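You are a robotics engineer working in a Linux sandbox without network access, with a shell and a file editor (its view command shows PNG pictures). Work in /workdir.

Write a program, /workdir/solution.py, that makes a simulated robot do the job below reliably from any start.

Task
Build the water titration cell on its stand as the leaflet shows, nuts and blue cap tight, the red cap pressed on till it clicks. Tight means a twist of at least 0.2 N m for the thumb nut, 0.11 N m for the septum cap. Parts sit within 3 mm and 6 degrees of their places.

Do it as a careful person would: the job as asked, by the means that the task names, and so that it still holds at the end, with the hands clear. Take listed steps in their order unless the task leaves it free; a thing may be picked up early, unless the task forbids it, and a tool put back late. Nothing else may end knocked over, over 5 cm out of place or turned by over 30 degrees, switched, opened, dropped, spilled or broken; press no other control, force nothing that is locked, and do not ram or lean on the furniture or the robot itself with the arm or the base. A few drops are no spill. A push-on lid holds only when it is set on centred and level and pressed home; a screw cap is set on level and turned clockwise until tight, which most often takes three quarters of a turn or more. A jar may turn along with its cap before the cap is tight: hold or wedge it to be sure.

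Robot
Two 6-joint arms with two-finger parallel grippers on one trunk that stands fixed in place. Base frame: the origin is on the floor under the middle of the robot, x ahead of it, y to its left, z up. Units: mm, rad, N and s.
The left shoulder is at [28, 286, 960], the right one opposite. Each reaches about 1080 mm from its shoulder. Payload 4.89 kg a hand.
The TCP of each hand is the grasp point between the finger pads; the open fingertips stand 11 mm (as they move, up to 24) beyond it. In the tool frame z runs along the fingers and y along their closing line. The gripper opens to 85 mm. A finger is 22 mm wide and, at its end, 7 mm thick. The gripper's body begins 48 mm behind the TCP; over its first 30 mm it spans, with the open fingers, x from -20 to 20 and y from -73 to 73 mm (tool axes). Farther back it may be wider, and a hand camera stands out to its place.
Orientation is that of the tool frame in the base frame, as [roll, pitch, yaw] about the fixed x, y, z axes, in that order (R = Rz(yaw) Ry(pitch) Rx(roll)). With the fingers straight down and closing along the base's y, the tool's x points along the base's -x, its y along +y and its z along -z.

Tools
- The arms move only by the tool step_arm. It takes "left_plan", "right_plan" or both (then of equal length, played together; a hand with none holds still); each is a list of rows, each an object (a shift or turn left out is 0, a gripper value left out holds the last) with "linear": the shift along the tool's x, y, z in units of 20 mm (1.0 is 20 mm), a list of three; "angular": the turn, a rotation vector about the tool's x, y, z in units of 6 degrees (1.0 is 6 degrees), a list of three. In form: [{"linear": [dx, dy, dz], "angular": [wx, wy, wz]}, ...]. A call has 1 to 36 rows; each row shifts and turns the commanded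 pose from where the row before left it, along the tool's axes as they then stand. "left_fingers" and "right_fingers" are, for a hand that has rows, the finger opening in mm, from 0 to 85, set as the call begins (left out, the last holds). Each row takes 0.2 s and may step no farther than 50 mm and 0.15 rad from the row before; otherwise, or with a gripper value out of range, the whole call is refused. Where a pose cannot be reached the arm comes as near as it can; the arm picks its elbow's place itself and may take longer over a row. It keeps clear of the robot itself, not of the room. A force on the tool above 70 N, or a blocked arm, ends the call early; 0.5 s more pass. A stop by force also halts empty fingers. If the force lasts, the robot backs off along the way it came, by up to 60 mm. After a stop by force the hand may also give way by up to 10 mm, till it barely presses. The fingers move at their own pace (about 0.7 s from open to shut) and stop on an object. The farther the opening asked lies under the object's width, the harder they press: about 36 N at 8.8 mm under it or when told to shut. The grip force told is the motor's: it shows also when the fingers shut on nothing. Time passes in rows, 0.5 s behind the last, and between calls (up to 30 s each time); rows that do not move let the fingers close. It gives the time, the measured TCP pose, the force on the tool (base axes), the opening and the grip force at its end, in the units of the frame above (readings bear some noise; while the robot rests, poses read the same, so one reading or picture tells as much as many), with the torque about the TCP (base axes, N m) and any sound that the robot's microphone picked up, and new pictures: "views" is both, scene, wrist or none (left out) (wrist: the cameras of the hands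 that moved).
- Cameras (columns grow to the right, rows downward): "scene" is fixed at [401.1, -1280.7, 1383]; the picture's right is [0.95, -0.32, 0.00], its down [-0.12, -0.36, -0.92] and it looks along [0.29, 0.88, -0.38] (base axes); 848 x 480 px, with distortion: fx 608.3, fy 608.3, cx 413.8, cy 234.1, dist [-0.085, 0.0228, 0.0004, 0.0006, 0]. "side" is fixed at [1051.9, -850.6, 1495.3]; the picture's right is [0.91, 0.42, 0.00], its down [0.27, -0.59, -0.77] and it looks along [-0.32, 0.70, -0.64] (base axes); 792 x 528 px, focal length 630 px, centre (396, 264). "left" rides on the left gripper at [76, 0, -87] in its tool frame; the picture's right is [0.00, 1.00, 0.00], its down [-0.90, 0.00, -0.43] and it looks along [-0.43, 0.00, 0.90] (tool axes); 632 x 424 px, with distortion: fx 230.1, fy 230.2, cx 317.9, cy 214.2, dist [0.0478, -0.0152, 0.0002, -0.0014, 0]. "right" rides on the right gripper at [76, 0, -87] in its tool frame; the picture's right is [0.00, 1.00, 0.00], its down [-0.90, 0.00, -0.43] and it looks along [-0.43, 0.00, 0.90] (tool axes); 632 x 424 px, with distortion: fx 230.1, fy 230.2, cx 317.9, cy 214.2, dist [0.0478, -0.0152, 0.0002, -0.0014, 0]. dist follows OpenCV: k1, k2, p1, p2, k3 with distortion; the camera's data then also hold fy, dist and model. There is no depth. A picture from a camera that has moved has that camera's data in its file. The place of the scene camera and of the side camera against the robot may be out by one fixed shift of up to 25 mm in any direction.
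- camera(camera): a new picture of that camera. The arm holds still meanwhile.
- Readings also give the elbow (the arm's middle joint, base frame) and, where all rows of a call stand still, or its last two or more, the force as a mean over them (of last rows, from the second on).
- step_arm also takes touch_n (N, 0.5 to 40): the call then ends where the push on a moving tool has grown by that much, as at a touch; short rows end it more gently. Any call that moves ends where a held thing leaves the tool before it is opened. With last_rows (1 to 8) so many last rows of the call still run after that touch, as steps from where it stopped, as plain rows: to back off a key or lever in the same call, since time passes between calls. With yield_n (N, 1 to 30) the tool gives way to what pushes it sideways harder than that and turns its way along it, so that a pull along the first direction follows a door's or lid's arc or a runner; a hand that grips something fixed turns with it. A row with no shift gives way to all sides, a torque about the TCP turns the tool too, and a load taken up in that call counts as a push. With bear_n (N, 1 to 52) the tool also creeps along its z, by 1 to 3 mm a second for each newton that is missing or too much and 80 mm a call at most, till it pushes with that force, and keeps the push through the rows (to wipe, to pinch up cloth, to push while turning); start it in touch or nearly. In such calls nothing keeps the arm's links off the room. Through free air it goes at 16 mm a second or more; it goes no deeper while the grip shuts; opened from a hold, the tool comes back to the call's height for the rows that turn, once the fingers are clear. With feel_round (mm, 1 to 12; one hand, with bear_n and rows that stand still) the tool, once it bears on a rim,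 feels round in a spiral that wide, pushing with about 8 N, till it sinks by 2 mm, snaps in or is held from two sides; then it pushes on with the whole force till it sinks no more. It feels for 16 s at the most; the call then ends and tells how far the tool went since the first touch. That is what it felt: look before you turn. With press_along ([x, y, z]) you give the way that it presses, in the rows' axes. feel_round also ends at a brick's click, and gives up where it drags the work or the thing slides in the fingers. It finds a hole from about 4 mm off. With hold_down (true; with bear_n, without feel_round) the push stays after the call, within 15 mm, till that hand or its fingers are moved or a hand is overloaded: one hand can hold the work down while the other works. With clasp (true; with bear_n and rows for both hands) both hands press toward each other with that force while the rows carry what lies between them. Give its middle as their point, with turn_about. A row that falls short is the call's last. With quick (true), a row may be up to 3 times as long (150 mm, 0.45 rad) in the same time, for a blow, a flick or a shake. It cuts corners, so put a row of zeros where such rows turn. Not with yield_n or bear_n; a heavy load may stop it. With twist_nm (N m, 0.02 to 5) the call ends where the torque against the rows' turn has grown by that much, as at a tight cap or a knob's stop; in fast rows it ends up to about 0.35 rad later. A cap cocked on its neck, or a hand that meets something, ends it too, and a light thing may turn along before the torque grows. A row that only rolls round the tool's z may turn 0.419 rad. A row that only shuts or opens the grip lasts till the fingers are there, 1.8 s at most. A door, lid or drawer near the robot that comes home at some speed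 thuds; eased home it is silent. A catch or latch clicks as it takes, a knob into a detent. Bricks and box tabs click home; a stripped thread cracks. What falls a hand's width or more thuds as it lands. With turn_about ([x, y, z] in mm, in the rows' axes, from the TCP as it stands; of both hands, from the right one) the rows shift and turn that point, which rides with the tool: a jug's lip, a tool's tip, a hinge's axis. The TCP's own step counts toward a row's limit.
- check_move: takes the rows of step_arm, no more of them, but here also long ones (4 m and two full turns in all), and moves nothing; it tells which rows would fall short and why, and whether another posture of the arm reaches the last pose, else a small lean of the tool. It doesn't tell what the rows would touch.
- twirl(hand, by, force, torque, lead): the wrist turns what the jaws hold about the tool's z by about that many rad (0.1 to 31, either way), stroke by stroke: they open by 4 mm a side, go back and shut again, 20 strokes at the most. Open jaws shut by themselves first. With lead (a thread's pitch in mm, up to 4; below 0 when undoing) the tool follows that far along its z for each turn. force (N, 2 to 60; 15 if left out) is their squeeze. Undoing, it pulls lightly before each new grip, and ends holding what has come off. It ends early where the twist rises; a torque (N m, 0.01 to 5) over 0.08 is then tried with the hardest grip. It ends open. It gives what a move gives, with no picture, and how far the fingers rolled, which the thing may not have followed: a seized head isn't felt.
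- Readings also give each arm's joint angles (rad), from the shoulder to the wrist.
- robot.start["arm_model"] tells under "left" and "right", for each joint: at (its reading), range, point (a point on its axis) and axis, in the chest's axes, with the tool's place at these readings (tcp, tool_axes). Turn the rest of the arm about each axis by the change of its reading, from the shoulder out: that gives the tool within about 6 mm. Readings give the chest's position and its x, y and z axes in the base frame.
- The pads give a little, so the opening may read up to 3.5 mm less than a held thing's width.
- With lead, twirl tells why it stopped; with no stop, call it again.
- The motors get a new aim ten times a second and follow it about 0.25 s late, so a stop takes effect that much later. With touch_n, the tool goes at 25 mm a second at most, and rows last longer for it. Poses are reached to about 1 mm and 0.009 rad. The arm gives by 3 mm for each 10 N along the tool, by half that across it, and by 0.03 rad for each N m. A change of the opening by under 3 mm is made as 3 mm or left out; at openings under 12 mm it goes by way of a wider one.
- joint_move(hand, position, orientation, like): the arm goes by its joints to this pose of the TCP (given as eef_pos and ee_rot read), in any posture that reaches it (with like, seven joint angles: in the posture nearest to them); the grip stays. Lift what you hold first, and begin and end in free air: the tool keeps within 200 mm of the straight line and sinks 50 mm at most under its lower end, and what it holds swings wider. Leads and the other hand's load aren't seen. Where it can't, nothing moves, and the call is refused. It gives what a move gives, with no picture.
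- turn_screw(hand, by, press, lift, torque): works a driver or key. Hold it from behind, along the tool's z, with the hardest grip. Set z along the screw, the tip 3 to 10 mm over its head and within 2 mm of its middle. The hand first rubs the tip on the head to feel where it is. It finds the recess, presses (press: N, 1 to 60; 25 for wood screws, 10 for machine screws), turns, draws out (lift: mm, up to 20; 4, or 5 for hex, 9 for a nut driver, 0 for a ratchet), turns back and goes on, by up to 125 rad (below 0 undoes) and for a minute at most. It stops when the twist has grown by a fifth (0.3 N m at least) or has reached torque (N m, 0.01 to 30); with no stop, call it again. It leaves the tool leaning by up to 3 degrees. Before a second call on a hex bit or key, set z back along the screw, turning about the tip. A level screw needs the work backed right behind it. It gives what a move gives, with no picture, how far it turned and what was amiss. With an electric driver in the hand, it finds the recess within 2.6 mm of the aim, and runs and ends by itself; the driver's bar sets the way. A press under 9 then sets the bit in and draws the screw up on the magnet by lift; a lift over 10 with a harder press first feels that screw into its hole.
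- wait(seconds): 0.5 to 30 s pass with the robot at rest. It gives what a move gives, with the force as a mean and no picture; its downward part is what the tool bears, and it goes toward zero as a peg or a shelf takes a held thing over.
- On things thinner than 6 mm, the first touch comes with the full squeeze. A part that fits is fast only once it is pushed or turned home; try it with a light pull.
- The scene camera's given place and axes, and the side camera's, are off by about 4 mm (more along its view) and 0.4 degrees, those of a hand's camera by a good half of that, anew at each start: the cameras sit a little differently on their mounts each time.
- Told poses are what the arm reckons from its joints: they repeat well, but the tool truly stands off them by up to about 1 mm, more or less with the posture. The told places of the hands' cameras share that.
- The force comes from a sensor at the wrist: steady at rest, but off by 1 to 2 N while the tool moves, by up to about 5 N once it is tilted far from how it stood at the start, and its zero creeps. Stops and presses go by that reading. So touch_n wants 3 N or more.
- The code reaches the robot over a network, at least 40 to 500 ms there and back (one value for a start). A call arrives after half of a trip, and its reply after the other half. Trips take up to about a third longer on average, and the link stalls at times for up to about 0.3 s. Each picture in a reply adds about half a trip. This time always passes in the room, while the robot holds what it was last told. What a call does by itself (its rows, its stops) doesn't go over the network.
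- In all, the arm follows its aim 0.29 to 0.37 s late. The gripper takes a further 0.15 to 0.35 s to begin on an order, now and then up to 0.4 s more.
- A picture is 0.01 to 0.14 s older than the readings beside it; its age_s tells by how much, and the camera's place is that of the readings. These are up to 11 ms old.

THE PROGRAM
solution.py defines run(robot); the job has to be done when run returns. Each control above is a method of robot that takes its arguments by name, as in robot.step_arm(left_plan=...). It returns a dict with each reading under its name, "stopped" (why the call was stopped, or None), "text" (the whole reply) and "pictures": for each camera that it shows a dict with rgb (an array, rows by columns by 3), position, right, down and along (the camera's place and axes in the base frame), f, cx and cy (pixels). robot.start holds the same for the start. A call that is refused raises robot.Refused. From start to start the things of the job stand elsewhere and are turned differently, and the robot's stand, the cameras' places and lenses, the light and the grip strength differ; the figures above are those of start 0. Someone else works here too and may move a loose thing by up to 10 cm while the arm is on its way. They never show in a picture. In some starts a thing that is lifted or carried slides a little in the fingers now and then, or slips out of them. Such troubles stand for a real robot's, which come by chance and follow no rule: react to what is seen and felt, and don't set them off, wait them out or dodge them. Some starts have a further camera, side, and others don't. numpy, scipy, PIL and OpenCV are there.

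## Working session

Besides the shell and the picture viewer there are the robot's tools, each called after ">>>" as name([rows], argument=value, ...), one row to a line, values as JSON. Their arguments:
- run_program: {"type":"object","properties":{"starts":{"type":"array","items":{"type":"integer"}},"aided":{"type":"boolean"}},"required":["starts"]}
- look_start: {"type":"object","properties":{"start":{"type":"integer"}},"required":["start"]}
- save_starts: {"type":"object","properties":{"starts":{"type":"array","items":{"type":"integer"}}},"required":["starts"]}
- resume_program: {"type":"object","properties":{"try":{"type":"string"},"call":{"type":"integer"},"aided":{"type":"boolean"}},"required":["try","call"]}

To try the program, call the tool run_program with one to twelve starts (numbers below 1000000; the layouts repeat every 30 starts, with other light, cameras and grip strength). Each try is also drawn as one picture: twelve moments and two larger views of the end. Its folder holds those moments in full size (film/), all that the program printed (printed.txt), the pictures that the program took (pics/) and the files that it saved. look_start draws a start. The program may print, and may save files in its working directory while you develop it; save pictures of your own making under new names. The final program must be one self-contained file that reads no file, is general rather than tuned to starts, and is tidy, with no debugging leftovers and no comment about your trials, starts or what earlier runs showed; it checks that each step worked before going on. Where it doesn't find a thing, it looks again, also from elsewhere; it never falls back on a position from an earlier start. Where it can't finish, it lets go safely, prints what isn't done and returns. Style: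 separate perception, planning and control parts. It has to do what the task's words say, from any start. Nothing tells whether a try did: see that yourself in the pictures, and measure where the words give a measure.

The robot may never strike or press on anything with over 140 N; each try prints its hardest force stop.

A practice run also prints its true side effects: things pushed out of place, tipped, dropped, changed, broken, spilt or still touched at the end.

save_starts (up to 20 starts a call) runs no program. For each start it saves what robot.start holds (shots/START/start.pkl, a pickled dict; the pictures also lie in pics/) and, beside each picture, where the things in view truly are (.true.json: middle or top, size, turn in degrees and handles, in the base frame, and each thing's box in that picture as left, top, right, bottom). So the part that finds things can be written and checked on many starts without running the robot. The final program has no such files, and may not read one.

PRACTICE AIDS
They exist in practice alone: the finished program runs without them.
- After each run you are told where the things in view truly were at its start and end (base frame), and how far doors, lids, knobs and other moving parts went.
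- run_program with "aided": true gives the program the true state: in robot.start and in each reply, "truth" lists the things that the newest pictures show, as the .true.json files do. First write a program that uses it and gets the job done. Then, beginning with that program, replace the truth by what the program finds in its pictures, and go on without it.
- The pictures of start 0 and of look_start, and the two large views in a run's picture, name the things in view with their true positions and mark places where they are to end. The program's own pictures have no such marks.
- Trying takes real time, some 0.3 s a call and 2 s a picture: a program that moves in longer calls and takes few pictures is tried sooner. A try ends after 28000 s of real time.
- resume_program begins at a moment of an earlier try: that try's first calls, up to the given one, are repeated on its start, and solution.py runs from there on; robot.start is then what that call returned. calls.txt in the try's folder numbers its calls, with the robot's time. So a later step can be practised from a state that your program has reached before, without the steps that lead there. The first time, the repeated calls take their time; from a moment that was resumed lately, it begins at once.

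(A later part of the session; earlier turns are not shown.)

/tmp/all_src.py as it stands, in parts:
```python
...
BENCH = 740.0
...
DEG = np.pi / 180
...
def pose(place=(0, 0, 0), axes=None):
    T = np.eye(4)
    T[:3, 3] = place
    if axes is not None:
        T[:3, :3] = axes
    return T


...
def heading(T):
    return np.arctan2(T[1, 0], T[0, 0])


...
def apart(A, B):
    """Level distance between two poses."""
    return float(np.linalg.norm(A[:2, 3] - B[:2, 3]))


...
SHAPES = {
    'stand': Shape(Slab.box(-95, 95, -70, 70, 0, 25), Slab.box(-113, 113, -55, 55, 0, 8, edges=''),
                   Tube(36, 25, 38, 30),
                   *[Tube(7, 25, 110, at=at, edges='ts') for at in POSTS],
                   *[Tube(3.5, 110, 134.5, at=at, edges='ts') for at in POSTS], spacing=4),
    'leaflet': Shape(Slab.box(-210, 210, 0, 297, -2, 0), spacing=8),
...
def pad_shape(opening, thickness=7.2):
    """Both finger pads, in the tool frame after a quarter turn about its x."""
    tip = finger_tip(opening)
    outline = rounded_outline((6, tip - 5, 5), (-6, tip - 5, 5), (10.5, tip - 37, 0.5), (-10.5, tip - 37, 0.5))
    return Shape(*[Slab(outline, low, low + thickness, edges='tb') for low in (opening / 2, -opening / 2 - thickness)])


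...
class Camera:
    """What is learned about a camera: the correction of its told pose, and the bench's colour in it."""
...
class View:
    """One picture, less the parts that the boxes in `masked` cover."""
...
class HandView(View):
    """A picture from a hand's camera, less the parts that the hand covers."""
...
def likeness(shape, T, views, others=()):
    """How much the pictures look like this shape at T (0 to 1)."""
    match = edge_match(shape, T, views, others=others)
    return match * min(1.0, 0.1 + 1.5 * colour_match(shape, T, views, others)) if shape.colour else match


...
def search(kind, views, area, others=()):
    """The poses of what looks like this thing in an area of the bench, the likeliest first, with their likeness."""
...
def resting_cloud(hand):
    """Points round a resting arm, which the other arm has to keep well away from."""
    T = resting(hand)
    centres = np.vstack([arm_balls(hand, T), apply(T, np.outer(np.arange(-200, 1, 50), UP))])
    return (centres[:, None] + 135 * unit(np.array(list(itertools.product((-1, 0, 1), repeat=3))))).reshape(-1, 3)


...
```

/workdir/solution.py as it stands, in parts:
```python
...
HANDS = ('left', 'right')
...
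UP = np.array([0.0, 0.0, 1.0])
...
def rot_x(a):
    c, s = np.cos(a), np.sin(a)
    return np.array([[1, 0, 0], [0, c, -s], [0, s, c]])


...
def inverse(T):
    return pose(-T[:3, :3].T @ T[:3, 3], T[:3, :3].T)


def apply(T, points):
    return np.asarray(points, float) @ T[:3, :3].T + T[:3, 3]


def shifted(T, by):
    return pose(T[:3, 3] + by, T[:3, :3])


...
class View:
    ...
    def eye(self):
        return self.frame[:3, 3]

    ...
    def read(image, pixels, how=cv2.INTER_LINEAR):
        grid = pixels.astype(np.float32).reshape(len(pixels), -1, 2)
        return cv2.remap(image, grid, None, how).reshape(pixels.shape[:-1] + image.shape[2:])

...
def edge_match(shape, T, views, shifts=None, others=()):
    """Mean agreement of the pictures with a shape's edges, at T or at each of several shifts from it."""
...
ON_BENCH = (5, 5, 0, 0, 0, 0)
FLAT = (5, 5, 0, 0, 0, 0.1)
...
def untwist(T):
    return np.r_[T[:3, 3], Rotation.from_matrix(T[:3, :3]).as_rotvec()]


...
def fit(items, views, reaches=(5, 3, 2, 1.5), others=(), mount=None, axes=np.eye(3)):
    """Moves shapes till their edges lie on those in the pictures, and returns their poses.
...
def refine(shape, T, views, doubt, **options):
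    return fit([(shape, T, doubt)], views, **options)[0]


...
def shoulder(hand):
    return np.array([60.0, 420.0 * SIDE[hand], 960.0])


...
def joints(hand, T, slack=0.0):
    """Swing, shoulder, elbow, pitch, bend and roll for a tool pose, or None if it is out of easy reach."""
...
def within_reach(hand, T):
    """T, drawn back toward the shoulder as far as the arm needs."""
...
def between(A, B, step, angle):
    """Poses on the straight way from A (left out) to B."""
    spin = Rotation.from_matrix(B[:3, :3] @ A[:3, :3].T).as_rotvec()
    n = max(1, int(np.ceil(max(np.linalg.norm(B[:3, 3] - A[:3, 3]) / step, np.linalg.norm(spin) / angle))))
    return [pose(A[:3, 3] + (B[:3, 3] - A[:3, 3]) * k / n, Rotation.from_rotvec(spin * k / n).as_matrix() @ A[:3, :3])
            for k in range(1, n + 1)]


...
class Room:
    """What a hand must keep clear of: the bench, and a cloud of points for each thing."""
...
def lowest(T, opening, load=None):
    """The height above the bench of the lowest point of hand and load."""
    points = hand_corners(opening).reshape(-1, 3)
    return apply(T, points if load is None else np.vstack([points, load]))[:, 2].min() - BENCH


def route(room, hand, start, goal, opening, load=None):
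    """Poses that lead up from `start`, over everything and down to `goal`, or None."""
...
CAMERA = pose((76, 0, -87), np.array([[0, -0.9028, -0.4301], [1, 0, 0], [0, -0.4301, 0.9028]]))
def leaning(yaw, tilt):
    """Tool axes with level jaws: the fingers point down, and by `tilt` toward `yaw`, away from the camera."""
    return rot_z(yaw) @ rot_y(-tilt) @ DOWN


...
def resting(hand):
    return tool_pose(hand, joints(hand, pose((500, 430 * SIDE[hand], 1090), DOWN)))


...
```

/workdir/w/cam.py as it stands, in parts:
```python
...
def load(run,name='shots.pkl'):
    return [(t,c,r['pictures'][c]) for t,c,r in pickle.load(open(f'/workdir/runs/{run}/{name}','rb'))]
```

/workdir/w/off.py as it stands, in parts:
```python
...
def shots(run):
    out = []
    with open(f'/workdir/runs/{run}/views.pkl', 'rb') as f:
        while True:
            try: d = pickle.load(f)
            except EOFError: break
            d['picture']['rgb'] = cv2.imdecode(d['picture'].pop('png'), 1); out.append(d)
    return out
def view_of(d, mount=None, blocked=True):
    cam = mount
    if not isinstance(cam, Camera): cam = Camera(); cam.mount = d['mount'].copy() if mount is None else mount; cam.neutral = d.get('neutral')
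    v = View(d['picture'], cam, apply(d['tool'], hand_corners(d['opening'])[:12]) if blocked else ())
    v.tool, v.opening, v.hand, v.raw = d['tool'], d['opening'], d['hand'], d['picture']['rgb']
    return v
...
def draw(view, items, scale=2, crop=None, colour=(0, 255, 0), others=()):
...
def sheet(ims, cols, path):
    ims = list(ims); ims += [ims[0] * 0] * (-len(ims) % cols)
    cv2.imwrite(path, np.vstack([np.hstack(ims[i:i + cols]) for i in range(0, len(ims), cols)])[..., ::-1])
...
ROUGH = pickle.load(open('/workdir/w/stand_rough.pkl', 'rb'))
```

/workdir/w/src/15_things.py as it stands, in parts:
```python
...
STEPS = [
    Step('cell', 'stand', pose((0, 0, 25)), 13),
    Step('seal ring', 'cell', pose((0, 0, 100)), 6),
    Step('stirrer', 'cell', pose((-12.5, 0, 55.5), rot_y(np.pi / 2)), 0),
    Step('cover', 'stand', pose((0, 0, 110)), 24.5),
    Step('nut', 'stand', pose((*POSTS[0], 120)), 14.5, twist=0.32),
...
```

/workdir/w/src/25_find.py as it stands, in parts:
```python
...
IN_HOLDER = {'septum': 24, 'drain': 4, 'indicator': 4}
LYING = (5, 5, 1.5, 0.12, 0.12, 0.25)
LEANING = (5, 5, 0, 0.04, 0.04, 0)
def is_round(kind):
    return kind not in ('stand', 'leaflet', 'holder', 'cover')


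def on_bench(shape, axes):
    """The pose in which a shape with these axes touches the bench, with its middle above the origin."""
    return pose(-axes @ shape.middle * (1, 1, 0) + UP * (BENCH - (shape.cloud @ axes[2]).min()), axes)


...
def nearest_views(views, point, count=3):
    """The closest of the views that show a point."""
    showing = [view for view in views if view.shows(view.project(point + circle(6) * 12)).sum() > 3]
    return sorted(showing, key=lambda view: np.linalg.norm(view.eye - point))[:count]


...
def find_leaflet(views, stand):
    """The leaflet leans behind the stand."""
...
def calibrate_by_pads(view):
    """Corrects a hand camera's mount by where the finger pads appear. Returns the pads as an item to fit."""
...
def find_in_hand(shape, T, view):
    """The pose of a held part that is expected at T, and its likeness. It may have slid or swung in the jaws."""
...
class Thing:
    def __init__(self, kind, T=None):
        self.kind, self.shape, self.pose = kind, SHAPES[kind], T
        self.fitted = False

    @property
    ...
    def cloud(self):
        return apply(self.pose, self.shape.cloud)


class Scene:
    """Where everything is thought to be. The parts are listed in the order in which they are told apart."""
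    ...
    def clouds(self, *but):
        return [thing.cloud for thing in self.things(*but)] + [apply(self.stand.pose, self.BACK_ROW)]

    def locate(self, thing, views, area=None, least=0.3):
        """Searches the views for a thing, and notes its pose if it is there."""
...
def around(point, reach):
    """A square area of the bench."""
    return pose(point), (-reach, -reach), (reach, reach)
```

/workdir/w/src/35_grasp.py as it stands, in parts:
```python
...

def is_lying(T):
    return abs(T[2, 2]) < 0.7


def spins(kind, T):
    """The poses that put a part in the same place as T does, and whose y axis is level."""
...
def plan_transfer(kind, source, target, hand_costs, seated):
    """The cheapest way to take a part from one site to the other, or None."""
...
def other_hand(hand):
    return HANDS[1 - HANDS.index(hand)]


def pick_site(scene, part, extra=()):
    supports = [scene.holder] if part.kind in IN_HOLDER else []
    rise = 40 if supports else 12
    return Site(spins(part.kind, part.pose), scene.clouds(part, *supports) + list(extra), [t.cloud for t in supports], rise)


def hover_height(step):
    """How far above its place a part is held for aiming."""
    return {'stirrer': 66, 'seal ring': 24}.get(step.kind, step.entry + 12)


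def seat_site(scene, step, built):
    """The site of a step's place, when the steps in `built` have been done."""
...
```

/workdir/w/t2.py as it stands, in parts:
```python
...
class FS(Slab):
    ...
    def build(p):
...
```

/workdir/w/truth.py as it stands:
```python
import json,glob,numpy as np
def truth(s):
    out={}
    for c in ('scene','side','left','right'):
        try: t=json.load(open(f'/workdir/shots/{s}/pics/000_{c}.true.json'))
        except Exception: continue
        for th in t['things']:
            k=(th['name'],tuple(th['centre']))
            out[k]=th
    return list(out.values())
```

View /workdir/w/a.png

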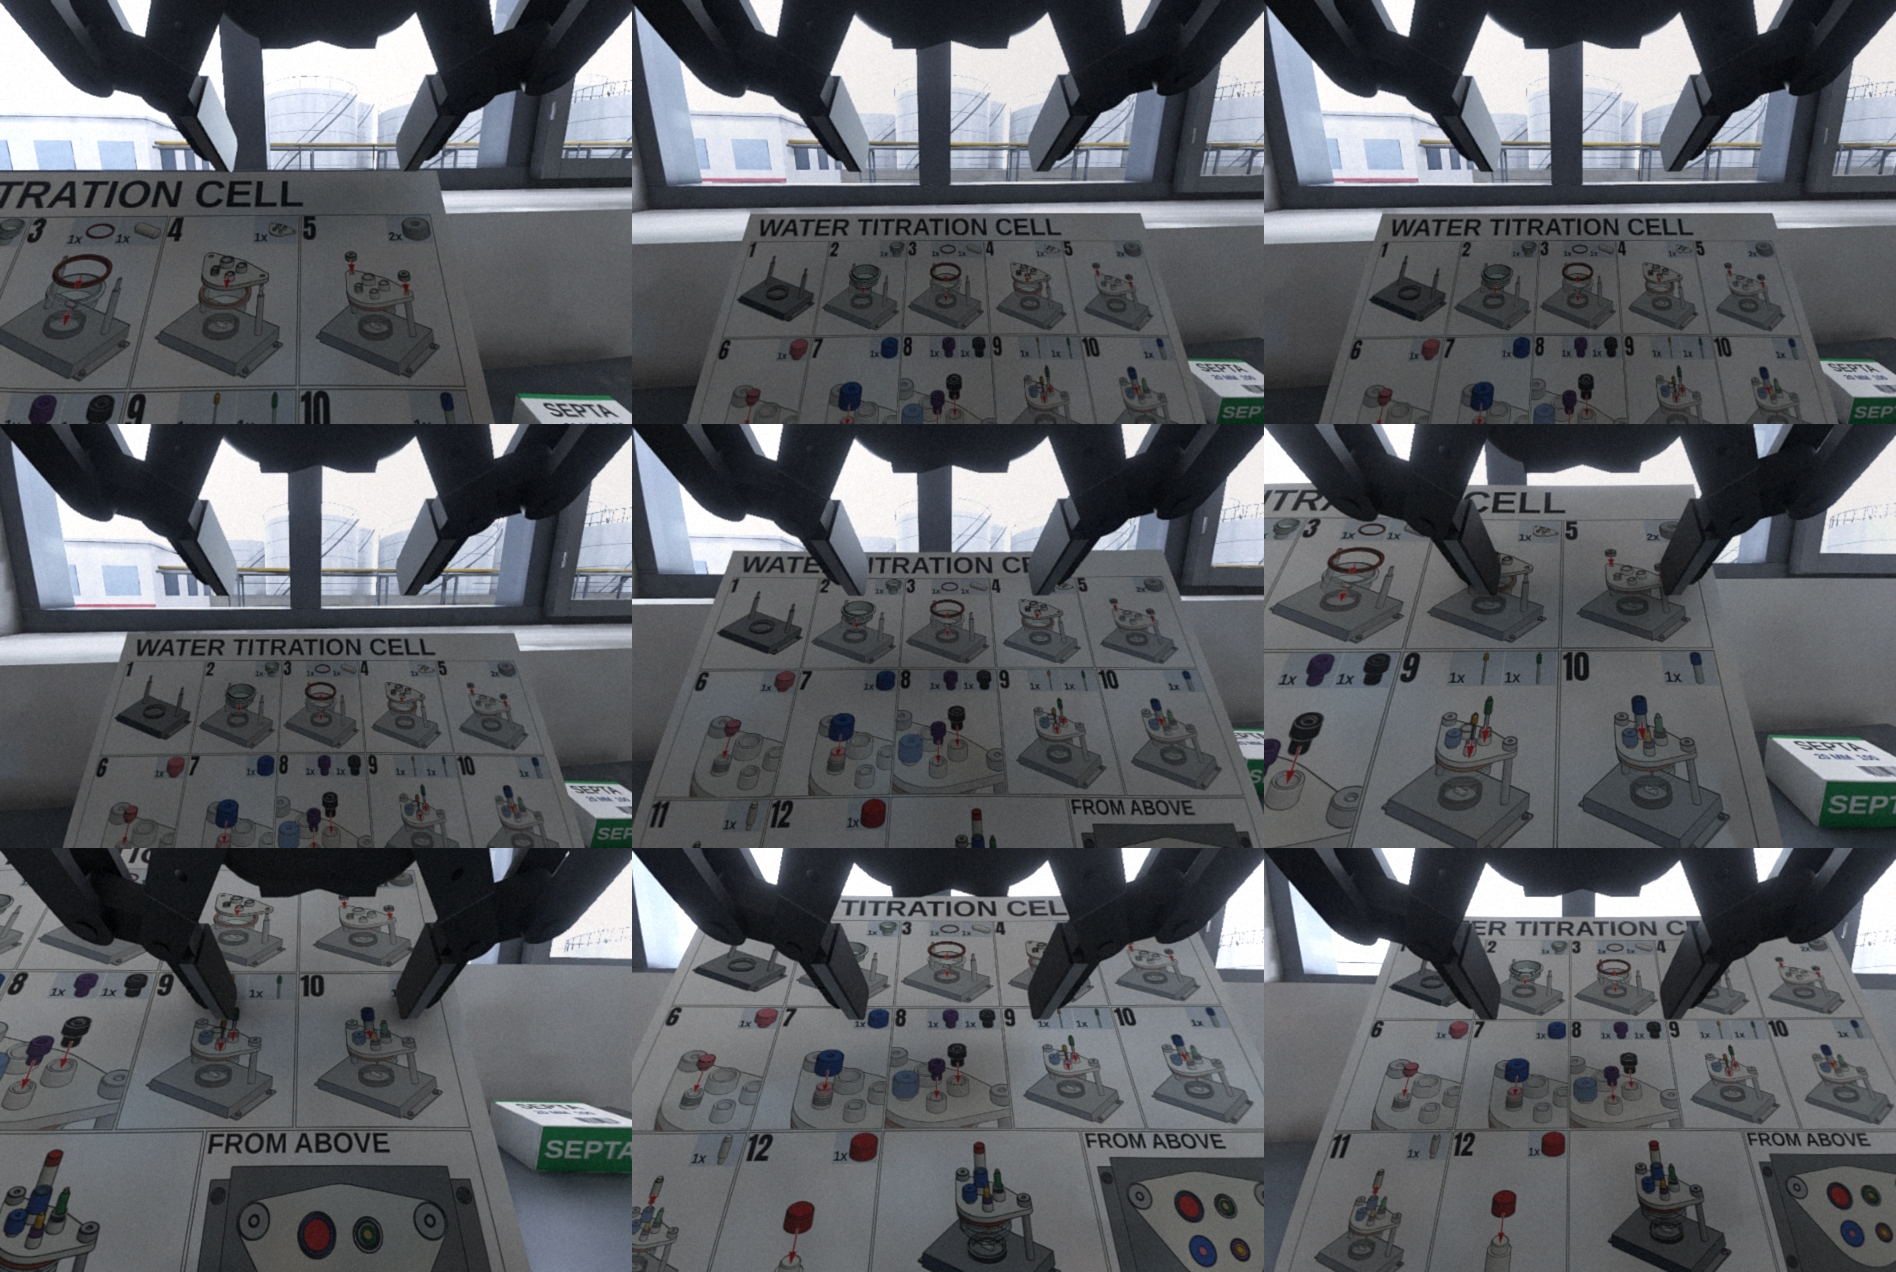

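```bash
cd /workdir/w; cat > t17.py <<'E'
from off import *
from collections import Counter
print(Counter(t['foot_top_z'][0] for s in range(30) for t in truth(s)))
for s in range(30):
    st=pickle.load(open(f'/workdir/shots/{s}/start.pkl','rb')); t=time.time()
    V=[View(st['pictures'][c],Camera()) for c in ('scene','side') if c in st['pictures']]
    F=[(m,T) for v in V for m,T in search('stand',[v],(pose((720,-150,BENCH)),(-430,-750),(430,750)))]
    F.sort(key=lambda f:-f[0])
    print(s,len(V),[(round(m,2),round(apart(T,ROUGH[s])),round((heading(T)-heading(ROUGH[s]))/DEG)) for m,T in F[:3]],f'{time.time()-t:.1f}')
E
python3 t17.py; cat ../runs/013_start28/calls.txt | cut -c1-150 | head -20
```

```text
Counter({740.0: 375, 744.0: 60, 764.0: 30, 738.0: 3, 736.0: 2, 737.0: 1, 732.0: 1})
0 2 [(np.float64(0.7), 26, 0), (np.float64(0.65), 0, 0), (np.float64(0.47), 34, 0)] 0.9
1 2 [(np.float64(0.69), 0, 0), (np.float64(0.65), 33, 0), (np.float64(0.38), 619, -52)] 0.9
2 2 [(np.float64(0.74), 0, 0), (np.float64(0.65), 39, 0), (np.float64(0.46), 16, 0)] 0.9
3 2 [(np.float64(0.78), 0, 0), (np.float64(0.53), 51, 4), (np.float64(0.33), 597, -77)] 0.9
4 2 [(np.float64(0.78), 0, 0), (np.float64(0.62), 40, 2), (np.float64(0.37), 11, -5)] 0.9
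5 2 [(np.float64(0.72), 0, 0), (np.float64(0.64), 15, 1), (np.float64(0.42), 21, 0)] 0.9
6 2 [(np.float64(0.73), 0, 0), (np.float64(0.69), 65, -1), (np.float64(0.45), 33, 0)] 0.9
7 2 [(np.float64(0.72), 0, 0), (np.float64(0.69), 53, -1), (np.float64(0.4), 27, -1)] 0.8
8 2 [(np.float64(0.72), 0, 0), (np.float64(0.67), 55, 3), (np.float64(0.44), 17, -8)] 1.0
9 2 [(np.float64(0.76), 0, 0), (np.float64(0.66), 28, 1), (np.float64(0.36), 23, 0)] 1.0
10 2 [(np.float64(0.73), 3, 0), (np.float64(0.73), 0, 0), (np.float64(0.55), 12, -1)] 1.0
11 2 [(np.float64(0.77), 0, 0), (np.float64(0.66), 18, 1), (np.float64(0.39), 19, 0)] 0.9
12 2 [(np.float64(0.7), 22, 0), (np.float64(0.6), 0, 0), (np.float64(0.5), 9, 0)] 0.9
13 2 [(np.float64(0.75), 0, 0), (np.float64(0.75), 15, 0), (np.float64(0.52), 16, 0)] 0.8
14 2 [(np.float64(0.7), 0, 0), (np.float64(0.68), 4, 1), (np.float64(0.44), 19, -2)] 0.9
15 2 [(np.float64(0.74), 0, 0), (np.float64(0.67), 41, -3), (np.float64(0.41), 9, -10)] 1.0
16 2 [(np.float64(0.72), 0, 0), (np.float64(0.65), 43, 1), (np.float64(0.41), 21, -1)] 0.9
17 2 [(np.float64(0.71), 0, 0), (np.float64(0.65), 49, 3), (np.float64(0.45), 618, -77)] 0.9
18 2 [(np.float64(0.74), 0, 0), (np.float64(0.68), 21, -1), (np.float64(0.37), 13, 0)] 0.9
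19 2 [(np.float64(0.74), 0, 0), (np.float64(0.64), 35, 2), (np.float64(0.45), 15, 0)] 0.8
20 2 [(np.float64(0.73), 20, -2), (np.float64(0.71), 0, 0), (np.float64(0.42), 29, -2)] 0.9
21 2 [(np.float64(0.78), 0, 0), (np.float64(0.68), 48, 3), (np.float64(0.45), 14, 1)] 0.8
22 2 [(np.float64(0.71), 0, 0), (np.float64(0.7), 7, 0), (np.float64(0.42), 29, 0)] 0.8
23 2 [(np.float64(0.77), 0, 0), (np.float64(0.67), 40, 1), (np.float64(0.41), 12, 0)] 0.9
24 2 [(np.float64(0.75), 0, 0), (np.float64(0.75), 11, 0), (np.float64(0.43), 18, 1)] 0.9
25 2 [(np.float64(0.75), 0, 0), (np.float64(0.64), 19, 0), (np.float64(0.43), 55, 91)] 0.9
26 2 [(np.float64(0.63), 0, 0), (np.float64(0.62), 41, 0), (np.float64(0.42), 21, -8)] 0.9
27 2 [(np.float64(0.74), 0, 0), (np.float64(0.65), 20, 3), (np.float64(0.43), 12, 7)] 0.9
28 2 [(np.float64(0.73), 0, 0), (np.float64(0.68), 52, 0), (np.float64(0.43), 14, 0)] 0.8
29 2 [(np.float64(0.78), 0, 0), (np.float64(0.65), 13, 0), (np.float64(0.45), 24, 0)] 0.9
1 2.3 s step_arm
2 5.0 s step_arm
3 5.3 s camera
4 7.6 s step_arm
5 7.9 s camera
6 10.8 s step_arm
7 11.0 s camera
8 13.3 s step_arm
9 13.6 s camera
10 16.7 s step_arm
11 20.0 s step_arm
12 20.4 s camera
13 22.6 s step_arm
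14 22.9 s camera
15 25.8 s step_arm
16 26.1 s camera
17 28.5 s step_arm
18 28.8 s camera
```

```bash
cd /workdir/w; cat > src/40_arm.py <<'E'


# ======================================================================================================
# Control
# ======================================================================================================

class Trouble(Exception):
    """A step did not go as planned."""


class Arm:
    """One arm with its gripper and camera. `aim` follows the pose that the robot was last told."""

    def __init__(self, robot, hand):
        self.robot, self.hand = robot, hand
        self.camera, self.pads = Camera(), None
        self.take(robot.start)
        self.aim = self.pose

    def take(self, reply):
        self.reply = reply
        self.pose = pose(reply[self.hand + '_eef_pos'],
                         Rotation.from_euler('xyz', reply[self.hand + '_ee_rot']).as_matrix())
        self.opening = reply[self.hand + '_grip_width']
        self.squeeze = reply[self.hand + '_grip_force']
        self.force = np.array(reply.get(self.hand + '_mean force', reply[self.hand + '_wrist_force']), float)
        self.torque = np.array(reply[self.hand + '_torque'], float)

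    def play(self, poses, still=0, fingers=None, **options):
        """Runs through the poses, one row each; returns why it was stopped, or None."""
        poses = list(poses)
        poses += [poses[-1] if poses else self.aim] * still
        if fingers is not None:
            options[self.hand + '_fingers'] = float(np.clip(fingers, 0, 85))
        for first in range(0, len(poses), 36):
            part = poses[first:first + 36]
            steps = [untwist(inverse(A) @ B) for A, B in zip([self.aim] + part, part)]
            rows = [{'linear': (s[:3] / 20).tolist(), 'angular': (s[3:] / (6 * DEG)).tolist()} for s in steps]
            self.take(self.robot.step_arm(**{self.hand + '_plan': rows}, **options))
            self.aim = part[-1]
            trace(self, options)
            if self.reply['stopped']:
                self.aim = self.pose
                return self.reply['stopped']
        return None

    def line(self, goal, step=40.0, **options):
        return self.play(between(self.aim, goal, step, 0.13), **options)

    def lift(self, by, step=20.0, **options):
        return self.line(shifted(self.aim, UP * by), step, **options)

    def follow(self, poses, **options):
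        """A move through free air, after which the arm is where it aims."""
        poses = [T for A, B in zip([self.aim] + poses, poses) for T in between(A, B, 48, 0.145)]
        stopped = self.play(poses, still=1, **options)
        off = untwist(inverse(self.aim) @ self.pose)
        self.aim = self.pose
        if stopped or np.linalg.norm(off[:3]) > 12:
            raise Trouble(f'the {self.hand} arm did not get through: {stopped or "it fell short"}')

    def settle(self, goal, within=0.25):
        """A short move through free air, corrected till the measured pose is the goal."""
        for attempt in range(4):
            off = untwist(inverse(self.pose) @ goal)
            if np.linalg.norm(off[:3]) < within and np.linalg.norm(off[3:]) < 0.004:
                return
            if self.line(self.aim @ inverse(self.pose) @ goal, 12, still=1):
                raise Trouble(f'the {self.hand} hand met something')

    def jaws(self, opening):
        self.play([], still=4, fingers=opening)

    def look(self):
        picture = self.robot.camera(camera=self.hand)['pictures'][self.hand]
        view = HandView(picture, self.camera, self.pose, self.opening)
        if self.pads is None:
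            self.pads = calibrate_by_pads(view)
            view = HandView(picture, self.camera, self.pose, self.opening)
        keep(self, picture)
        return view
E
cat > src/50_job.py <<'E'


# ======================================================================================================
# The job
# ======================================================================================================

# Where the camera is held to look over the bench: x and y in the stand's frame, and its turn in degrees.
SURVEY = [(-400, -170, 0), (-370, 10, 25), (-150, 0, -25), (-140, -180, 0),
          (110, -180, 0), (120, 0, 25), (340, 10, -25), (360, -170, 0)]
SECOND_SURVEY = [(460, -90, 30), (420, 60, 0), (240, -100, -20), (230, 40, 10), (0, -160, 30),
                 (-240, 40, -10), (-260, -100, 20), (-440, 60, 0), (-470, -90, -30)]


class Bench:
    """The two arms at the bench: moving about and looking. One arm works while the other rests."""

    def __init__(self, robot):
        self.robot = robot
        self.arms = {hand: Arm(robot, hand) for hand in HANDS}
        self.scene = Scene()
        self.busy = None

    def room(self, arm, *but):
        return Room(self.scene.clouds(*but) + [resting_cloud(other_hand(arm.hand))])

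    def travel(self, arm, goal, opening=None, part=None):
        """Goes over everything to the goal, with a part in the hand or else with the jaws set to `opening`."""
        load = apply(inverse(arm.pose), part.cloud) if part else None
        way = route(self.room(arm, part), arm.hand, arm.aim, goal, max(round(arm.opening), opening or 0), load)
        if way is None:
            raise Trouble(f'the {arm.hand} arm has no way to get there')
        arm.follow(way, fingers=opening)
        if part:
            part.pose = arm.pose @ part.in_hand

    def rest(self, arm):
        if np.linalg.norm(untwist(inverse(arm.pose) @ resting(arm.hand))[:3]) > 20:
            self.travel(arm, resting(arm.hand))

    def use(self, hand):
        if self.busy != hand:
            self.rest(self.arms[other_hand(hand)])
            self.busy = hand
        return self.arms[hand]

    def look_from(self, eye, yaw):
        """A picture from about this place, by the hand that gets there more easily."""
        axes = leaning(heading(self.scene.stand.pose) + np.pi / 2 + yaw, 0)
        wanted = pose(eye - axes @ CAMERA[:3, 3], axes)
        goals = {hand: within_reach(hand, wanted) for hand in HANDS}
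        hand = min(HANDS, key=lambda hand: apart(goals[hand], wanted) + 0.1 * np.linalg.norm(eye - shoulder(hand))
                   + 1e4 * (joints(hand, goals[hand]) is None))
        arm = self.use(hand)
        self.travel(arm, goals[hand], 85)
        return arm.look()

    def look_over(self, spots, height):
        return [self.look_from(apply(self.scene.stand.pose, (x, y, height)), yaw * DEG) for x, y, yaw in spots]

    def survey(self):
        scene = self.scene
        fixed = [View(picture, Camera()) for name, picture in self.robot.start['pictures'].items() if name not in HANDS]
        area = pose((720, -150, BENCH)), (-430, -750), (430, 750)
        scene.stand.pose = max((found for view in fixed for found in search('stand', [view], area)), key=lambda f: f[0])[1]
        scene.leaflet.pose = scene.stand.pose @ pose((0, 220, 0), rot_x(64 * DEG))
        views = self.look_over(SURVEY, 305)
        scene.leaflet.pose = None
        scene.locate(scene.stand, views, around(scene.stand.pose[:3, 3], 90))
        scene.leaflet.pose = find_leaflet(views, scene.stand.pose)
        for thing in (scene.holder, *scene.parts):
            scene.locate(thing, views)
        self.calibrate(views)

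    def calibrate(self, views):
        """Corrects the hand cameras by how the things and the finger pads appear from different places."""
        things = self.scene.things(self.scene.leaflet)
        for arm in [arm for arm in self.arms.values() if arm.pads] * 2:
            items = [(thing.shape, thing.pose, nearest_views(views, thing.middle, 4), resting_doubt(thing)) for thing in things]
            poses = fit(items + [arm.pads], (2, 1.5), self.scene.others(), arm.camera)
            for thing, T in zip(things, poses):
                thing.pose = T
E
python3 - <<'E'
import re
p='/workdir/w/src/25_find.py'; s=open(p).read()
s=s.replace('''def on_bench(shape, axes):''','''def resting_doubt(thing):
    """The doubt about the pose of a thing that rests on the bench or in the holder."""
    if is_lying(thing.pose):
        return LYING
    return LEANING if thing.kind in ('drain', 'indicator') else ON_BENCH if is_round(thing.kind) else FLAT


def on_bench(shape, axes):''')
s=s.replace('''def resting_doubt(thing):''','''def is_lying(T):
    return abs(T[2, 2]) < 0.7


def resting_doubt(thing):''')
s=s.replace("        self.fitted = False\n","        self.fitted, self.in_hand = False, None\n")
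open(p,'w').write(s)
p='/workdir/w/src/35_grasp.py'; s=open(p).read()
s=s.replace('''def is_lying(T):
    return abs(T[2, 2]) < 0.7


''','')
open(p,'w').write(s)
E
cat > dev.py <<'E'


import pickle, time, base64, zlib
np.set_printoptions(precision=2, suppress=True, linewidth=200, legacy='1.25' if np.__version__ >= '2' else False)
LOG = open('log.txt', 'w')
SHOT = [0]
CALLS = [0]
STATE = None
T0 = time.process_time()
def log(*a): print(*a, file=LOG, flush=True)
class Counted:
    def __init__(self, robot): self._r = robot; self.start = robot.start; self.Refused = robot.Refused
    def __getattr__(self, name):
        def call(**kw):
            r = getattr(self._r, name)(**kw); CALLS[0] += 1
            if 'truth' in r: Counted.truth = r['truth']
            return r
        return call
def trace(arm, options):
    r = arm.reply; extra = [l for l in r['text'].split('\n') if l and not l.startswith(('left', 'right', 'chest', 'time_s', 'stopped', 'pictures'))]
    opt = {k.split('_')[-1] if 'fingers' in k else k: np.round(v, 2).tolist() for k, v in options.items()}
    log(f"   #{CALLS[0]} {r['time_s']:.0f}s {arm.hand[0]}", arm.pose[:3, 3].round(1), 'off', (arm.pose[:3, 3] - arm.aim[:3, 3]).round(1), 'F', arm.force.round(1), 'T', arm.torque, 'w', arm.opening, arm.squeeze, opt or '', (r['stopped'] or '')[:200], extra or '')
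def keep(arm, picture):
    SHOT[0] += 1
    p = dict(picture); p['png'] = cv2.imencode('.png', p.pop('rgb'))[1]
    with open('views.pkl', 'ab') as f: pickle.dump(dict(n=SHOT[0], hand=arm.hand, picture=p, tool=arm.pose, opening=arm.opening, mount=arm.camera.mount.copy(), neutral=arm.camera.neutral, time=arm.reply['time_s'], things=[(t.kind, t.pose, t.fitted, t.in_hand) for t in JOB[0].scene.things()]), f)
    log('   shot', SHOT[0])
JOB = [None]
def checkpoint(job, tag):
    sc = job.scene
    st = dict(tag=tag, call=CALLS[0], things=[{k: v for k, v in t.__dict__.items() if k != 'shape'} for t in (sc.stand, sc.leaflet, sc.holder, *sc.parts)], busy=job.busy,
              arms={h: (a.aim, a.camera.mount, a.camera.neutral, a.pads is not None) for h, a in job.arms.items()})
    def plain(x):
        if isinstance(x, np.ndarray): return {'nd': x.tolist()}
        if isinstance(x, dict): return {k: plain(v) for k, v in x.items()}
        if isinstance(x, (list, tuple)): return [plain(v) for v in x]
        return x.item() if isinstance(x, np.generic) else x
    with open('state.txt', 'a') as f: f.write(repr(plain(st)) + '\n')
    log('== checkpoint', tag, 'call', CALLS[0], f'cpu {time.process_time() - T0:.0f}')
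def restore(job):
    JOB[0] = job
    if STATE is None: return False
    def rich(x):
        if isinstance(x, dict): return np.array(x['nd']) if 'nd' in x else {k: rich(v) for k, v in x.items()}
        return [rich(v) for v in x] if isinstance(x, list) else x
    st = rich(STATE); sc = job.scene; CALLS[0] = st['call']; job.busy = st['busy']
    for t, d in zip((sc.stand, sc.leaflet, sc.holder, *sc.parts), st['things']): t.__dict__.update(d)
    for h, (aim, mount, neutral, pads) in st['arms'].items():
        a = job.arms[h]; a.aim, a.camera.mount, a.camera.neutral = aim, mount, neutral
        if pads: a.pads = (pad_shape(85), np.eye(4), [], np.zeros(6))
    return True
E
cat > build.sh <<'E'
#!/bin/bash
# usage: build.sh experiment.py [run tag] -> solution.py with dev hooks (and the state of a checkpoint)
cd /workdir; cat w/src/*.py w/dev.py "w/$1" > solution.py
if [ -n "$2" ]; then L=$(grep -F "'tag': '$3'" runs/$2/state.txt | tail -1); echo "STATE = $L" >> solution.py; echo "$L" | cut -c1-50; fi
python3 -m py_compile solution.py
E
cat > exp7.py <<'E'


def pick(self, part, transfer):
    arm = self.use(transfer.hand)
    grasp = transfer.source @ transfer.hold
    rise = max(45, part.cloud[:, 2].max() - BENCH + 22 - lowest(grasp, transfer.opening)) if part.kind != 'cell' else 45
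    self.travel(arm, within_reach(arm.hand, shifted(grasp, UP * rise)), transfer.opening)
    view = arm.look()
    others = self.scene.others(part)
    part.pose = refine(part.shape, transfer.source, [view], resting_doubt(part), others=others)
    log('  seen', part.kind, (part.pose[:3, 3] - transfer.source[:3, 3]), round(likeness(part.shape, part.pose, [view], others), 2))
    grasp = part.pose @ transfer.hold
    arm.settle(shifted(grasp, UP * (arm.pose[2, 3] - grasp[2, 3])), 0.6)
    arm.lift(grasp[2, 3] - arm.pose[2, 3], 5, touch_n=4)
    arm.settle(grasp, 0.4)
    arm.jaws(0)
    part.in_hand = inverse(arm.pose) @ part.pose
    arm.lift(45 if part.kind in IN_HOLDER else 15, 10, still=2)
    part.pose = arm.pose @ part.in_hand
    return arm


def aim(self, arm, part, step, transfer):
    scene = self.scene
    self.travel(arm, shifted(transfer.target @ inverse(part.in_hand), UP * hover_height(step)), part=part)
    view = arm.look()
    T, score = find_in_hand(part.shape, part.pose, view)
    d = untwist(inverse(arm.pose) @ T @ inverse(part.in_hand))
    log('  in hand', (T[:3, 3] - part.pose[:3, 3]) @ arm.pose[:3, :3], d[3:] / DEG, round(score, 2))
    part.pose, part.in_hand = T, inverse(arm.pose) @ T
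    S = refine(scene.stand.shape, scene.stand.pose, [view], (2, 2, 1, 0, 0, 0.02), others=scene.others(scene.stand))
    log('  stand', S[:3, 3] - scene.stand.pose[:3, 3], (heading(S) - heading(scene.stand.pose)) / DEG, edge_match(scene.stand.shape, S, [view], others=scene.others(scene.stand)))
    return S @ inverse(scene.stand.pose) @ transfer.target


def plan(self, k):
    step, scene = STEPS[k], self.scene
    part = next(p for p in scene.parts if p.kind == step.kind and not p.fitted)
    tr = plan_transfer(step.kind, pick_site(scene, part), seat_site(scene, step, STEPS[:k]), {h: 0.7 * (h != self.busy) for h in HANDS}, True)
    log('plan', step.kind, tr.hand, round(tr.cost, 1), 'tilt', np.arccos(-(tr.target @ tr.hold)[2, 2]) / DEG, 'hold', tr.hold[:3, 3], tr.opening)
    return step, part, tr


def run(robot):
    job = Bench(Counted(robot))
    if not restore(job):
        job.survey(); checkpoint(job, 'survey')
    log('stand', job.scene.stand.pose[:3, 3], [untwist(a.camera.mount) for a in job.arms.values()])
    step, part, tr = plan(job, 0)
    arm = pick(job, part, tr)
    target = aim(job, arm, part, step, tr)
    checkpoint(job, 'hover0')
    goal = target @ inverse(part.in_hand)
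    arm.settle(shifted(goal, UP * (step.entry + 4)))
    arm.lift(-(step.entry + 10), 2, touch_n=4)
    log('left', arm.pose[:3, 3] - goal[:3, 3])
    arm.look()
    arm.jaws(20); arm.lift(40); part.pose = target; part.fitted = True
    arm.look()
    checkpoint(job, 'done0')
E
./build.sh exp7.py
```

```text
(no output)
```

>>> run_program(starts=[0,2,25])

```text
start 0: the program ran to its end; ended at 82 s after 40 calls; force stops 0; side effects: none; picture: runs/014_start0/film.png
truly, at the start (base frame, mm): titration cell middle [769.0, 54.0, 780.0], turned 117.0 degrees; cell stirrer middle [814.0, -247.0, 745.0], turned -116.0 degrees; seal ring middle [1048.0, 291.0, 744.0], turned 91.0 degrees; cell cover middle [736.0, 237.0, 752.0], turned 3.0 degrees; septum middle [865.0, -424.0, 771.0], turned -105.0 degrees; electrode bush middle [687.0, -181.0, 752.0], turned -177.0 degrees; bored stopper middle [793.0, -457.0, 751.0], turned 2.0 degrees; indicator electrode middle [917.0, -414.0, 794.0], turned -105.0 degrees; drain tube middle [904.0, -459.0, 788.0], turned -105.0 degrees; generator electrode middle [702.0, -257.0, 783.0], turned 89.0 degrees; drying tube middle [997.0, -81.0, 775.0], turned -42.0 degrees; thumb nut middle [876.0, -236.0, 747.0], turned 155.0 degrees; thumb nut middle [773.0, -177.0, 747.0], turned 141.0 degrees; septum cap middle [989.0, -218.0, 750.0], turned -38.0 degrees; drying tube cap middle [712.0, -110.0, 746.0], turned 175.0 degrees; electrode holder middle [899.0, -386.0, 755.0], turned -105.0 degrees
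truly, at the end (base frame, mm): titration cell middle [869.0, -80.0, 806.0], turned 103.0 degrees; cell stirrer middle [814.0, -247.0, 745.0], turned -116.0 degrees; seal ring middle [1048.0, 291.0, 744.0], turned 91.0 degrees; cell cover middle [736.0, 237.0, 752.0], turned 3.0 degrees; septum middle [865.0, -424.0, 771.0], turned -105.0 degrees; electrode bush middle [687.0, -181.0, 752.0], turned -177.0 degrees; bored stopper middle [793.0, -457.0, 751.0], turned 2.0 degrees; indicator electrode middle [917.0, -414.0, 794.0], turned -105.0 degrees; drain tube middle [904.0, -459.0, 788.0], turned -105.0 degrees; generator electrode middle [702.0, -257.0, 783.0], turned 89.0 degrees; drying tube middle [997.0, -81.0, 775.0], turned -42.0 degrees; thumb nut middle [876.0, -236.0, 747.0], turned 155.0 degrees; thumb nut middle [773.0, -177.0, 747.0], turned 141.0 degrees; septum cap middle [989.0, -218.0, 750.0], turned -38.0 degrees; drying tube cap middle [712.0, -110.0, 746.0], turned 175.0 degrees; leaflet middle [1170.0, -106.0, 873.0], turned -83.0 degrees

start 2: the program ran to its end; ended at 79 s after 40 calls; force stops 0; side effects: none; picture: runs/014_start2/film.png
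truly, at the start (base frame, mm): titration cell middle [907.0, 165.0, 780.0], turned -128.0 degrees; cell stirrer middle [612.0, 85.0, 745.0], turned -175.0 degrees; seal ring middle [898.0, 346.0, 744.0], turned -1.0 degrees; cell cover middle [700.0, 281.0, 752.0], turned 119.0 degrees; septum middle [866.0, -381.0, 771.0], turned -74.0 degrees; electrode bush middle [618.0, -7.0, 752.0], turned 53.0 degrees; bored stopper middle [702.0, 11.0, 751.0], turned 163.0 degrees; indicator electrode middle [905.0, -346.0, 794.0], turned -74.0 degrees; drain tube middle [917.0, -391.0, 788.0], turned -74.0 degrees; generator electrode middle [710.0, -242.0, 783.0], turned 137.0 degrees; drying tube middle [733.0, -337.0, 775.0], turned 98.0 degrees; thumb nut middle [683.0, -56.0, 747.0], turned -10.0 degrees; thumb nut middle [703.0, -135.0, 747.0], turned 140.0 degrees; septum cap middle [625.0, -139.0, 750.0], turned -55.0 degrees; drying tube cap middle [660.0, -205.0, 746.0], turned 167.0 degrees
truly, at the end (base frame, mm): titration cell middle [820.0, -30.0, 806.0], turned -144.0 degrees; cell stirrer middle [612.0, 85.0, 745.0], turned -175.0 degrees; seal ring middle [898.0, 346.0, 744.0], turned -1.0 degrees; cell cover middle [700.0, 281.0, 752.0], turned 119.0 degrees; septum middle [866.0, -381.0, 771.0], turned -74.0 degrees; electrode bush middle [618.0, -7.0, 752.0], turned 53.0 degrees; bored stopper middle [702.0, 11.0, 751.0], turned 163.0 degrees; indicator electrode middle [905.0, -346.0, 794.0], turned -74.0 degrees; drain tube middle [917.0, -391.0, 788.0], turned -74.0 degrees; generator electrode middle [710.0, -242.0, 783.0], turned 137.0 degrees; drying tube middle [733.0, -337.0, 775.0], turned 98.0 degrees; thumb nut middle [683.0, -56.0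, 747.0], turned -10.0 degrees; thumb nut middle [703.0, -135.0, 747.0], turned 140.0 degrees; septum cap middle [625.0, -139.0, 750.0], turned -55.0 degrees; drying tube cap middle [660.0, -205.0, 746.0], turned 167.0 degrees; electrode holder middle [876.0, -330.0, 755.0], turned -74.0 degrees

start 25: the program ran to its end; ended at 82 s after 37 calls; force stops 0; side effects: none; picture: runs/014_start25/film.png
truly, at the start (base frame, mm): titration cell middle [749.0, -438.0, 780.0], turned -85.0 degrees; cell stirrer middle [548.0, -642.0, 745.0], turned -168.0 degrees; seal ring middle [973.0, -405.0, 744.0], turned -41.0 degrees; cell cover middle [622.0, -269.0, 752.0], turned 159.0 degrees; septum middle [351.0, -634.0, 771.0], turned -147.0 degrees; electrode bush middle [321.0, -773.0, 752.0], turned 65.0 degrees; bored stopper middle [432.0, -469.0, 751.0], turned -94.0 degrees; indicator electrode middle [397.0, -661.0, 794.0], turned -147.0 degrees; drain tube middle [357.0, -685.0, 788.0], turned -147.0 degrees; generator electrode middle [416.0, -410.0, 783.0], turned -21.0 degrees; drying tube middle [497.0, -439.0, 775.0], turned -102.0 degrees; thumb nut middle [597.0, -688.0, 747.0], turned -49.0 degrees; thumb nut middle [618.0, -632.0, 747.0], turned -81.0 degrees; septum cap middle [231.0, -580.0, 750.0], turned 13.0 degrees; drying tube cap middle [261.0, -706.0, 746.0], turned 15.0 degrees; beaker middle [418.0, -1096.0, 787.0], turned -115.0 degrees
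truly, at the end (base frame, mm): titration cell middle [595.0, -495.0, 806.0], turned -86.0 degrees; cell stirrer middle [548.0, -642.0, 745.0], turned -168.0 degrees; seal ring middle [973.0, -405.0, 744.0], turned -41.0 degrees; cell cover middle [622.0, -269.0, 752.0], turned 159.0 degrees; septum middle [351.0, -634.0, 771.0], turned -147.0 degrees; electrode bush middle [321.0, -773.0, 752.0], turned 65.0 degrees; bored stopper middle [432.0, -469.0, 751.0], turned -94.0 degrees; indicator electrode middle [397.0, -661.0, 794.0], turned -147.0 degrees; drain tube middle [357.0, -685.0, 788.0], turned -147.0 degrees; generator electrode middle [416.0, -410.0, 783.0], turned -21.0 degrees; drying tube middle [497.0, -439.0, 775.0], turned -102.0 degrees; thumb nut middle [597.0, -688.0, 747.0], turned -49.0 degrees; thumb nut middle [618.0, -632.0, 747.0], turned -81.0 degrees; septum cap middle [231.0, -580.0, 750.0], turned 13.0 degrees; drying tube cap middle [261.0, -706.0, 746.0], turned 15.0 degrees; electrode holder middle [403.0, -629.0, 755.0], turned -147.0 degrees
```

```bash
cd /workdir/runs; sed -n '/checkpoint survey/,$p' 014_start0/log.txt | cut -c1-260; for s in 2 25; do grep -E "seen|in hand|stand|left|plan" 014_start$s/log.txt | grep -v "#" | cut -c1-200; done
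```

```text
== checkpoint survey call 18 cpu 14
stand [870.8  -79.83 740.  ] [array([ 0.73,  0.96, -6.6 , -0.01, -0.  ,  0.  ]), array([ 1.49,  0.51,  2.64,  0.  , -0.  , -0.  ])]
plan cell right 1.7 tilt 8.537736462515939e-07 hold [ 0.   49.   86.55] 20.5
   #19 51s r [745.6  97.  869.5] off [ 0.8 -0.2 -2. ] F [-0.3 -0.8  0.1] T [ 0.13 -0.06  0.01] w 20.0 0.1 {'fingers': 20.5}  
   shot 9
  seen cell [ 0.04 -0.36  0.  ] 0.49
   #21 53s r [744.8  97.1 869.6] off [-0.   0.3  0.1] F [-0.3 -0.4 -0.4] T [ 0.08 -0.06  0.01] w 20.0 0.1   
   #22 54s r [745.   97.1 869.8] off [0.1 0.6 0.4] F [-0.3 -1.   0.1] T [ 0.15 -0.05  0.  ] w 20.0 0.1   
   #23 57s r [744.8  96.  826.6] off [-0.1 -0.5  0.5] F [ 0.4 -0.4 -0.4] T [0.07 0.06 0.01] w 20.0 0.1 {'touch_n': 4}  
   #24 58s r [745.   97.2 826.5] off [ 0.1 -0.2  0.4] F [-0.1 -0.4 -0.4] T [ 0.06 -0.01  0.01] w 20.0 0.0   
   #25 60s r [745.2  97.1 826.6] off [0.4 0.1 0.5] F [-1.5  0.1  0. ] T [-0.02 -0.23  0.  ] w 20.0 0.1   
   #26 61s r [743.9  96.2 826.5] off [-0.5 -0.5  0.4] F [-0.4 -0.2 -0.2] T [ 0.04 -0.07  0.  ] w 20.0 0.1   
   #27 62s r [745.3  96.9 826.7] off [-0.  -0.4  0.5] F [-0.7 -0.8 -0.2] T [ 0.11 -0.11  0.  ] w 20.0 0.1   
   #28 64s r [745.3  96.9 827.1] off [-0.  -0.4  0.9] F [-0.4 -0.7  0.2] T [-0.02 -0.16  0.02] w 11.6 36.1 {'fingers': 0.0}  
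   #29 66s r [745.   96.8 841.3] off [-0.3 -0.5  0.1] F [-0.9 -1.  -2.6] T [ 0.26 -0.07 -0.02] w 11.6 35.4   
   #30 70s r [858.3 -33.  877.3] off [-0.4 -0.5  0.2] F [-0.4  0.1 -1.4] T [ 0.08 -0.04  0.01] w 11.6 36.1   
   shot 10
  in hand [-0.85 -0.47  0.41] [ 0.86 -0.35 -0.01] 0.49
  stand [ 0.64 -0.45 -0.85] 0.02627182281814591 0.41629403606045123
== checkpoint hover0 call 31 cpu 15
   #32 72s r [859.3 -33.9 869.9] off [ 0.1 -0.   0.5] F [-0.3 -0.6 -2.4] T [ 0.18 -0.03  0.01] w 11.6 35.7   
   #33 73s r [859.3 -33.9 868.9] off [ 0.2 -0.   0. ] F [-0.3 -0.5 -1.8] T [ 0.16 -0.02  0.01] w 11.6 35.8   
   #34 74s r [859.3 -33.8 869.4] off [0.2 0.  0.1] F [-0.1  0.4 -1.9] T [0.02 0.   0.01] w 11.6 35.9   
   #35 76s r [859.4 -33.9 869.9] off [0.4 0.  0.6] F [-1.  -0.2 -2.2] T [ 0.12 -0.12  0.  ] w 11.6 35.4   
   #36 78s r [859.2 -34.4 862.3] off [ 0.2 -0.5 16. ] F [ 0.2 -0.8 -1.7] T [ 0.06  0.1  -0.01] w 11.6 35.7 {'touch_n': 4} stopped in row 7 (right hand): the force on the tool changed by as much as was asked; the commanded pose now lies on the row's line, as fa
left [-0.02 -0.52  9.92]
   shot 11
   #38 80s r [859.2 -34.5 862.4] off [ 0.  -0.1  0.1] F [-0.7 -0.5 -0.1] T [ 0.05 -0.12  0.  ] w 20.0 0.1 {'fingers': 20.0}  
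   #39 82s r [858.7 -34.2 901.8] off [-0.5  0.2 -0.5] F [-0.1 -0.2 -0.7] T [ 0.03 -0.02  0.  ] w 20.0 0.0   
   shot 12
== checkpoint done0 call 40 cpu 15
   locate stand [(0.77, array([820., -30., 740.]), 1.0)]
stand [819.44 -30.35 740.  ] [array([-1.39,  1.34,  4.67,  0.  ,  0.01, -0.  ]), array([-0.28,  1.03, -3.74, -0.  ,  0.  , -0.01])]
plan cell left 2.4 tilt 1.2074182697257333e-06 hold [  0.   -49.    86.55] 20.5
  seen cell [-0.05 -0.91  0.  ] 0.67
  in hand [-2.05  0.15  4.22] [-0.5  -0.28 -0.  ] 0.54
  stand [ 0.76 -0.53  0.11] 0.09371775286870153 0.5077596240485276
left [ 0.08 -0.17  5.64]
   locate stand [(0.75, array([ 593., -495.,  740.]), 1.0)]
stand [ 593.15 -495.18  740.  ] [array([0., 0., 0., 0., 0., 0.]), array([ 0.47,  1.32, -1.82, -0.  , -0.  ,  0.  ])]
plan cell right 1.7 tilt 1.2074182697257333e-06 hold [ 0.   49.   86.55] 20.5
  seen cell [-0.11 -0.09  0.  ] 0.59
  in hand [-2.52  0.07  7.15] [-0.06 -0.28  0.  ] 0.59
  stand [ 0.58  0.18 -0.78] -0.4635933859594256 0.4413466369711335
left [ 0.55 -0.45  2.47]
```

```bash
cd /workdir/w; python3 - <<'E'
s=open('off.py').read()
a=s.index('def view_of'); b=s.index('SURVEYS')
s=s[:a]+'''def view_of(d, cam=None):
    if cam is None: cam = Camera(); cam.mount = d['mount'].copy(); cam.neutral = d.get('neutral')
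    v = HandView(d['picture'], cam, d['tool'], d['opening'])
    v.hand, v.raw = d['hand'], d['picture']['rgb']
    return v
'''+s[b:]
open('off.py','w').write(s)
E
cat > show.py <<'E'
"""show.py run:shot[,shot] ... [-r radius px] [-s scale] [-k kinds] [-p] : crops round the fingertips, with the scene's belief drawn"""
from off import *
import argparse
ap=argparse.ArgumentParser(); ap.add_argument('w',nargs='+'); ap.add_argument('-r',type=int,default=100); ap.add_argument('-s',type=int,default=3); ap.add_argument('-k',default=''); ap.add_argument('-p',action='store_true'); ap.add_argument('-c',type=int,default=3); ap.add_argument('-z',type=float,default=45); ap.add_argument('-f',action='store_true'); ap.add_argument('-g',type=float,default=1.0)
a=ap.parse_args(); ims=[]
for w in a.w:
    run,ns=w.split(':'); D={d['n']:d for d in shots(run)}
    for n in ns.split(','):
        d=D[int(n)] if int(n)>0 else D[max(D)+int(n)]; v=view_of(d); v.raw=(255*(v.raw/255.)**(1/a.g)).astype(np.uint8)
        TH=[(k,d['tool']@ih if ih is not None and not f else T) for k,T,f,ih in d['things']]
        items=[(SHAPES[k],T) for k,T in TH if not a.k or k in a.k.split(',')]
        crop=None if a.f else (apply(d['tool'],(0,0,a.z)),a.r)
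        if a.p: ims.append(draw(v,[],a.s,crop))
        if a.k!='none': ims.append(draw(v,items,a.s,crop,others=[(SHAPES[k],T) for k,T in TH]))
sheet(ims,min(a.c,len(ims)),'a.png')
E
python3 show.py 014_start0:10,11,12 -r 130 -s 2 -p -c 2 -z 110 -k cell,stand
```

```text
(no output)
```

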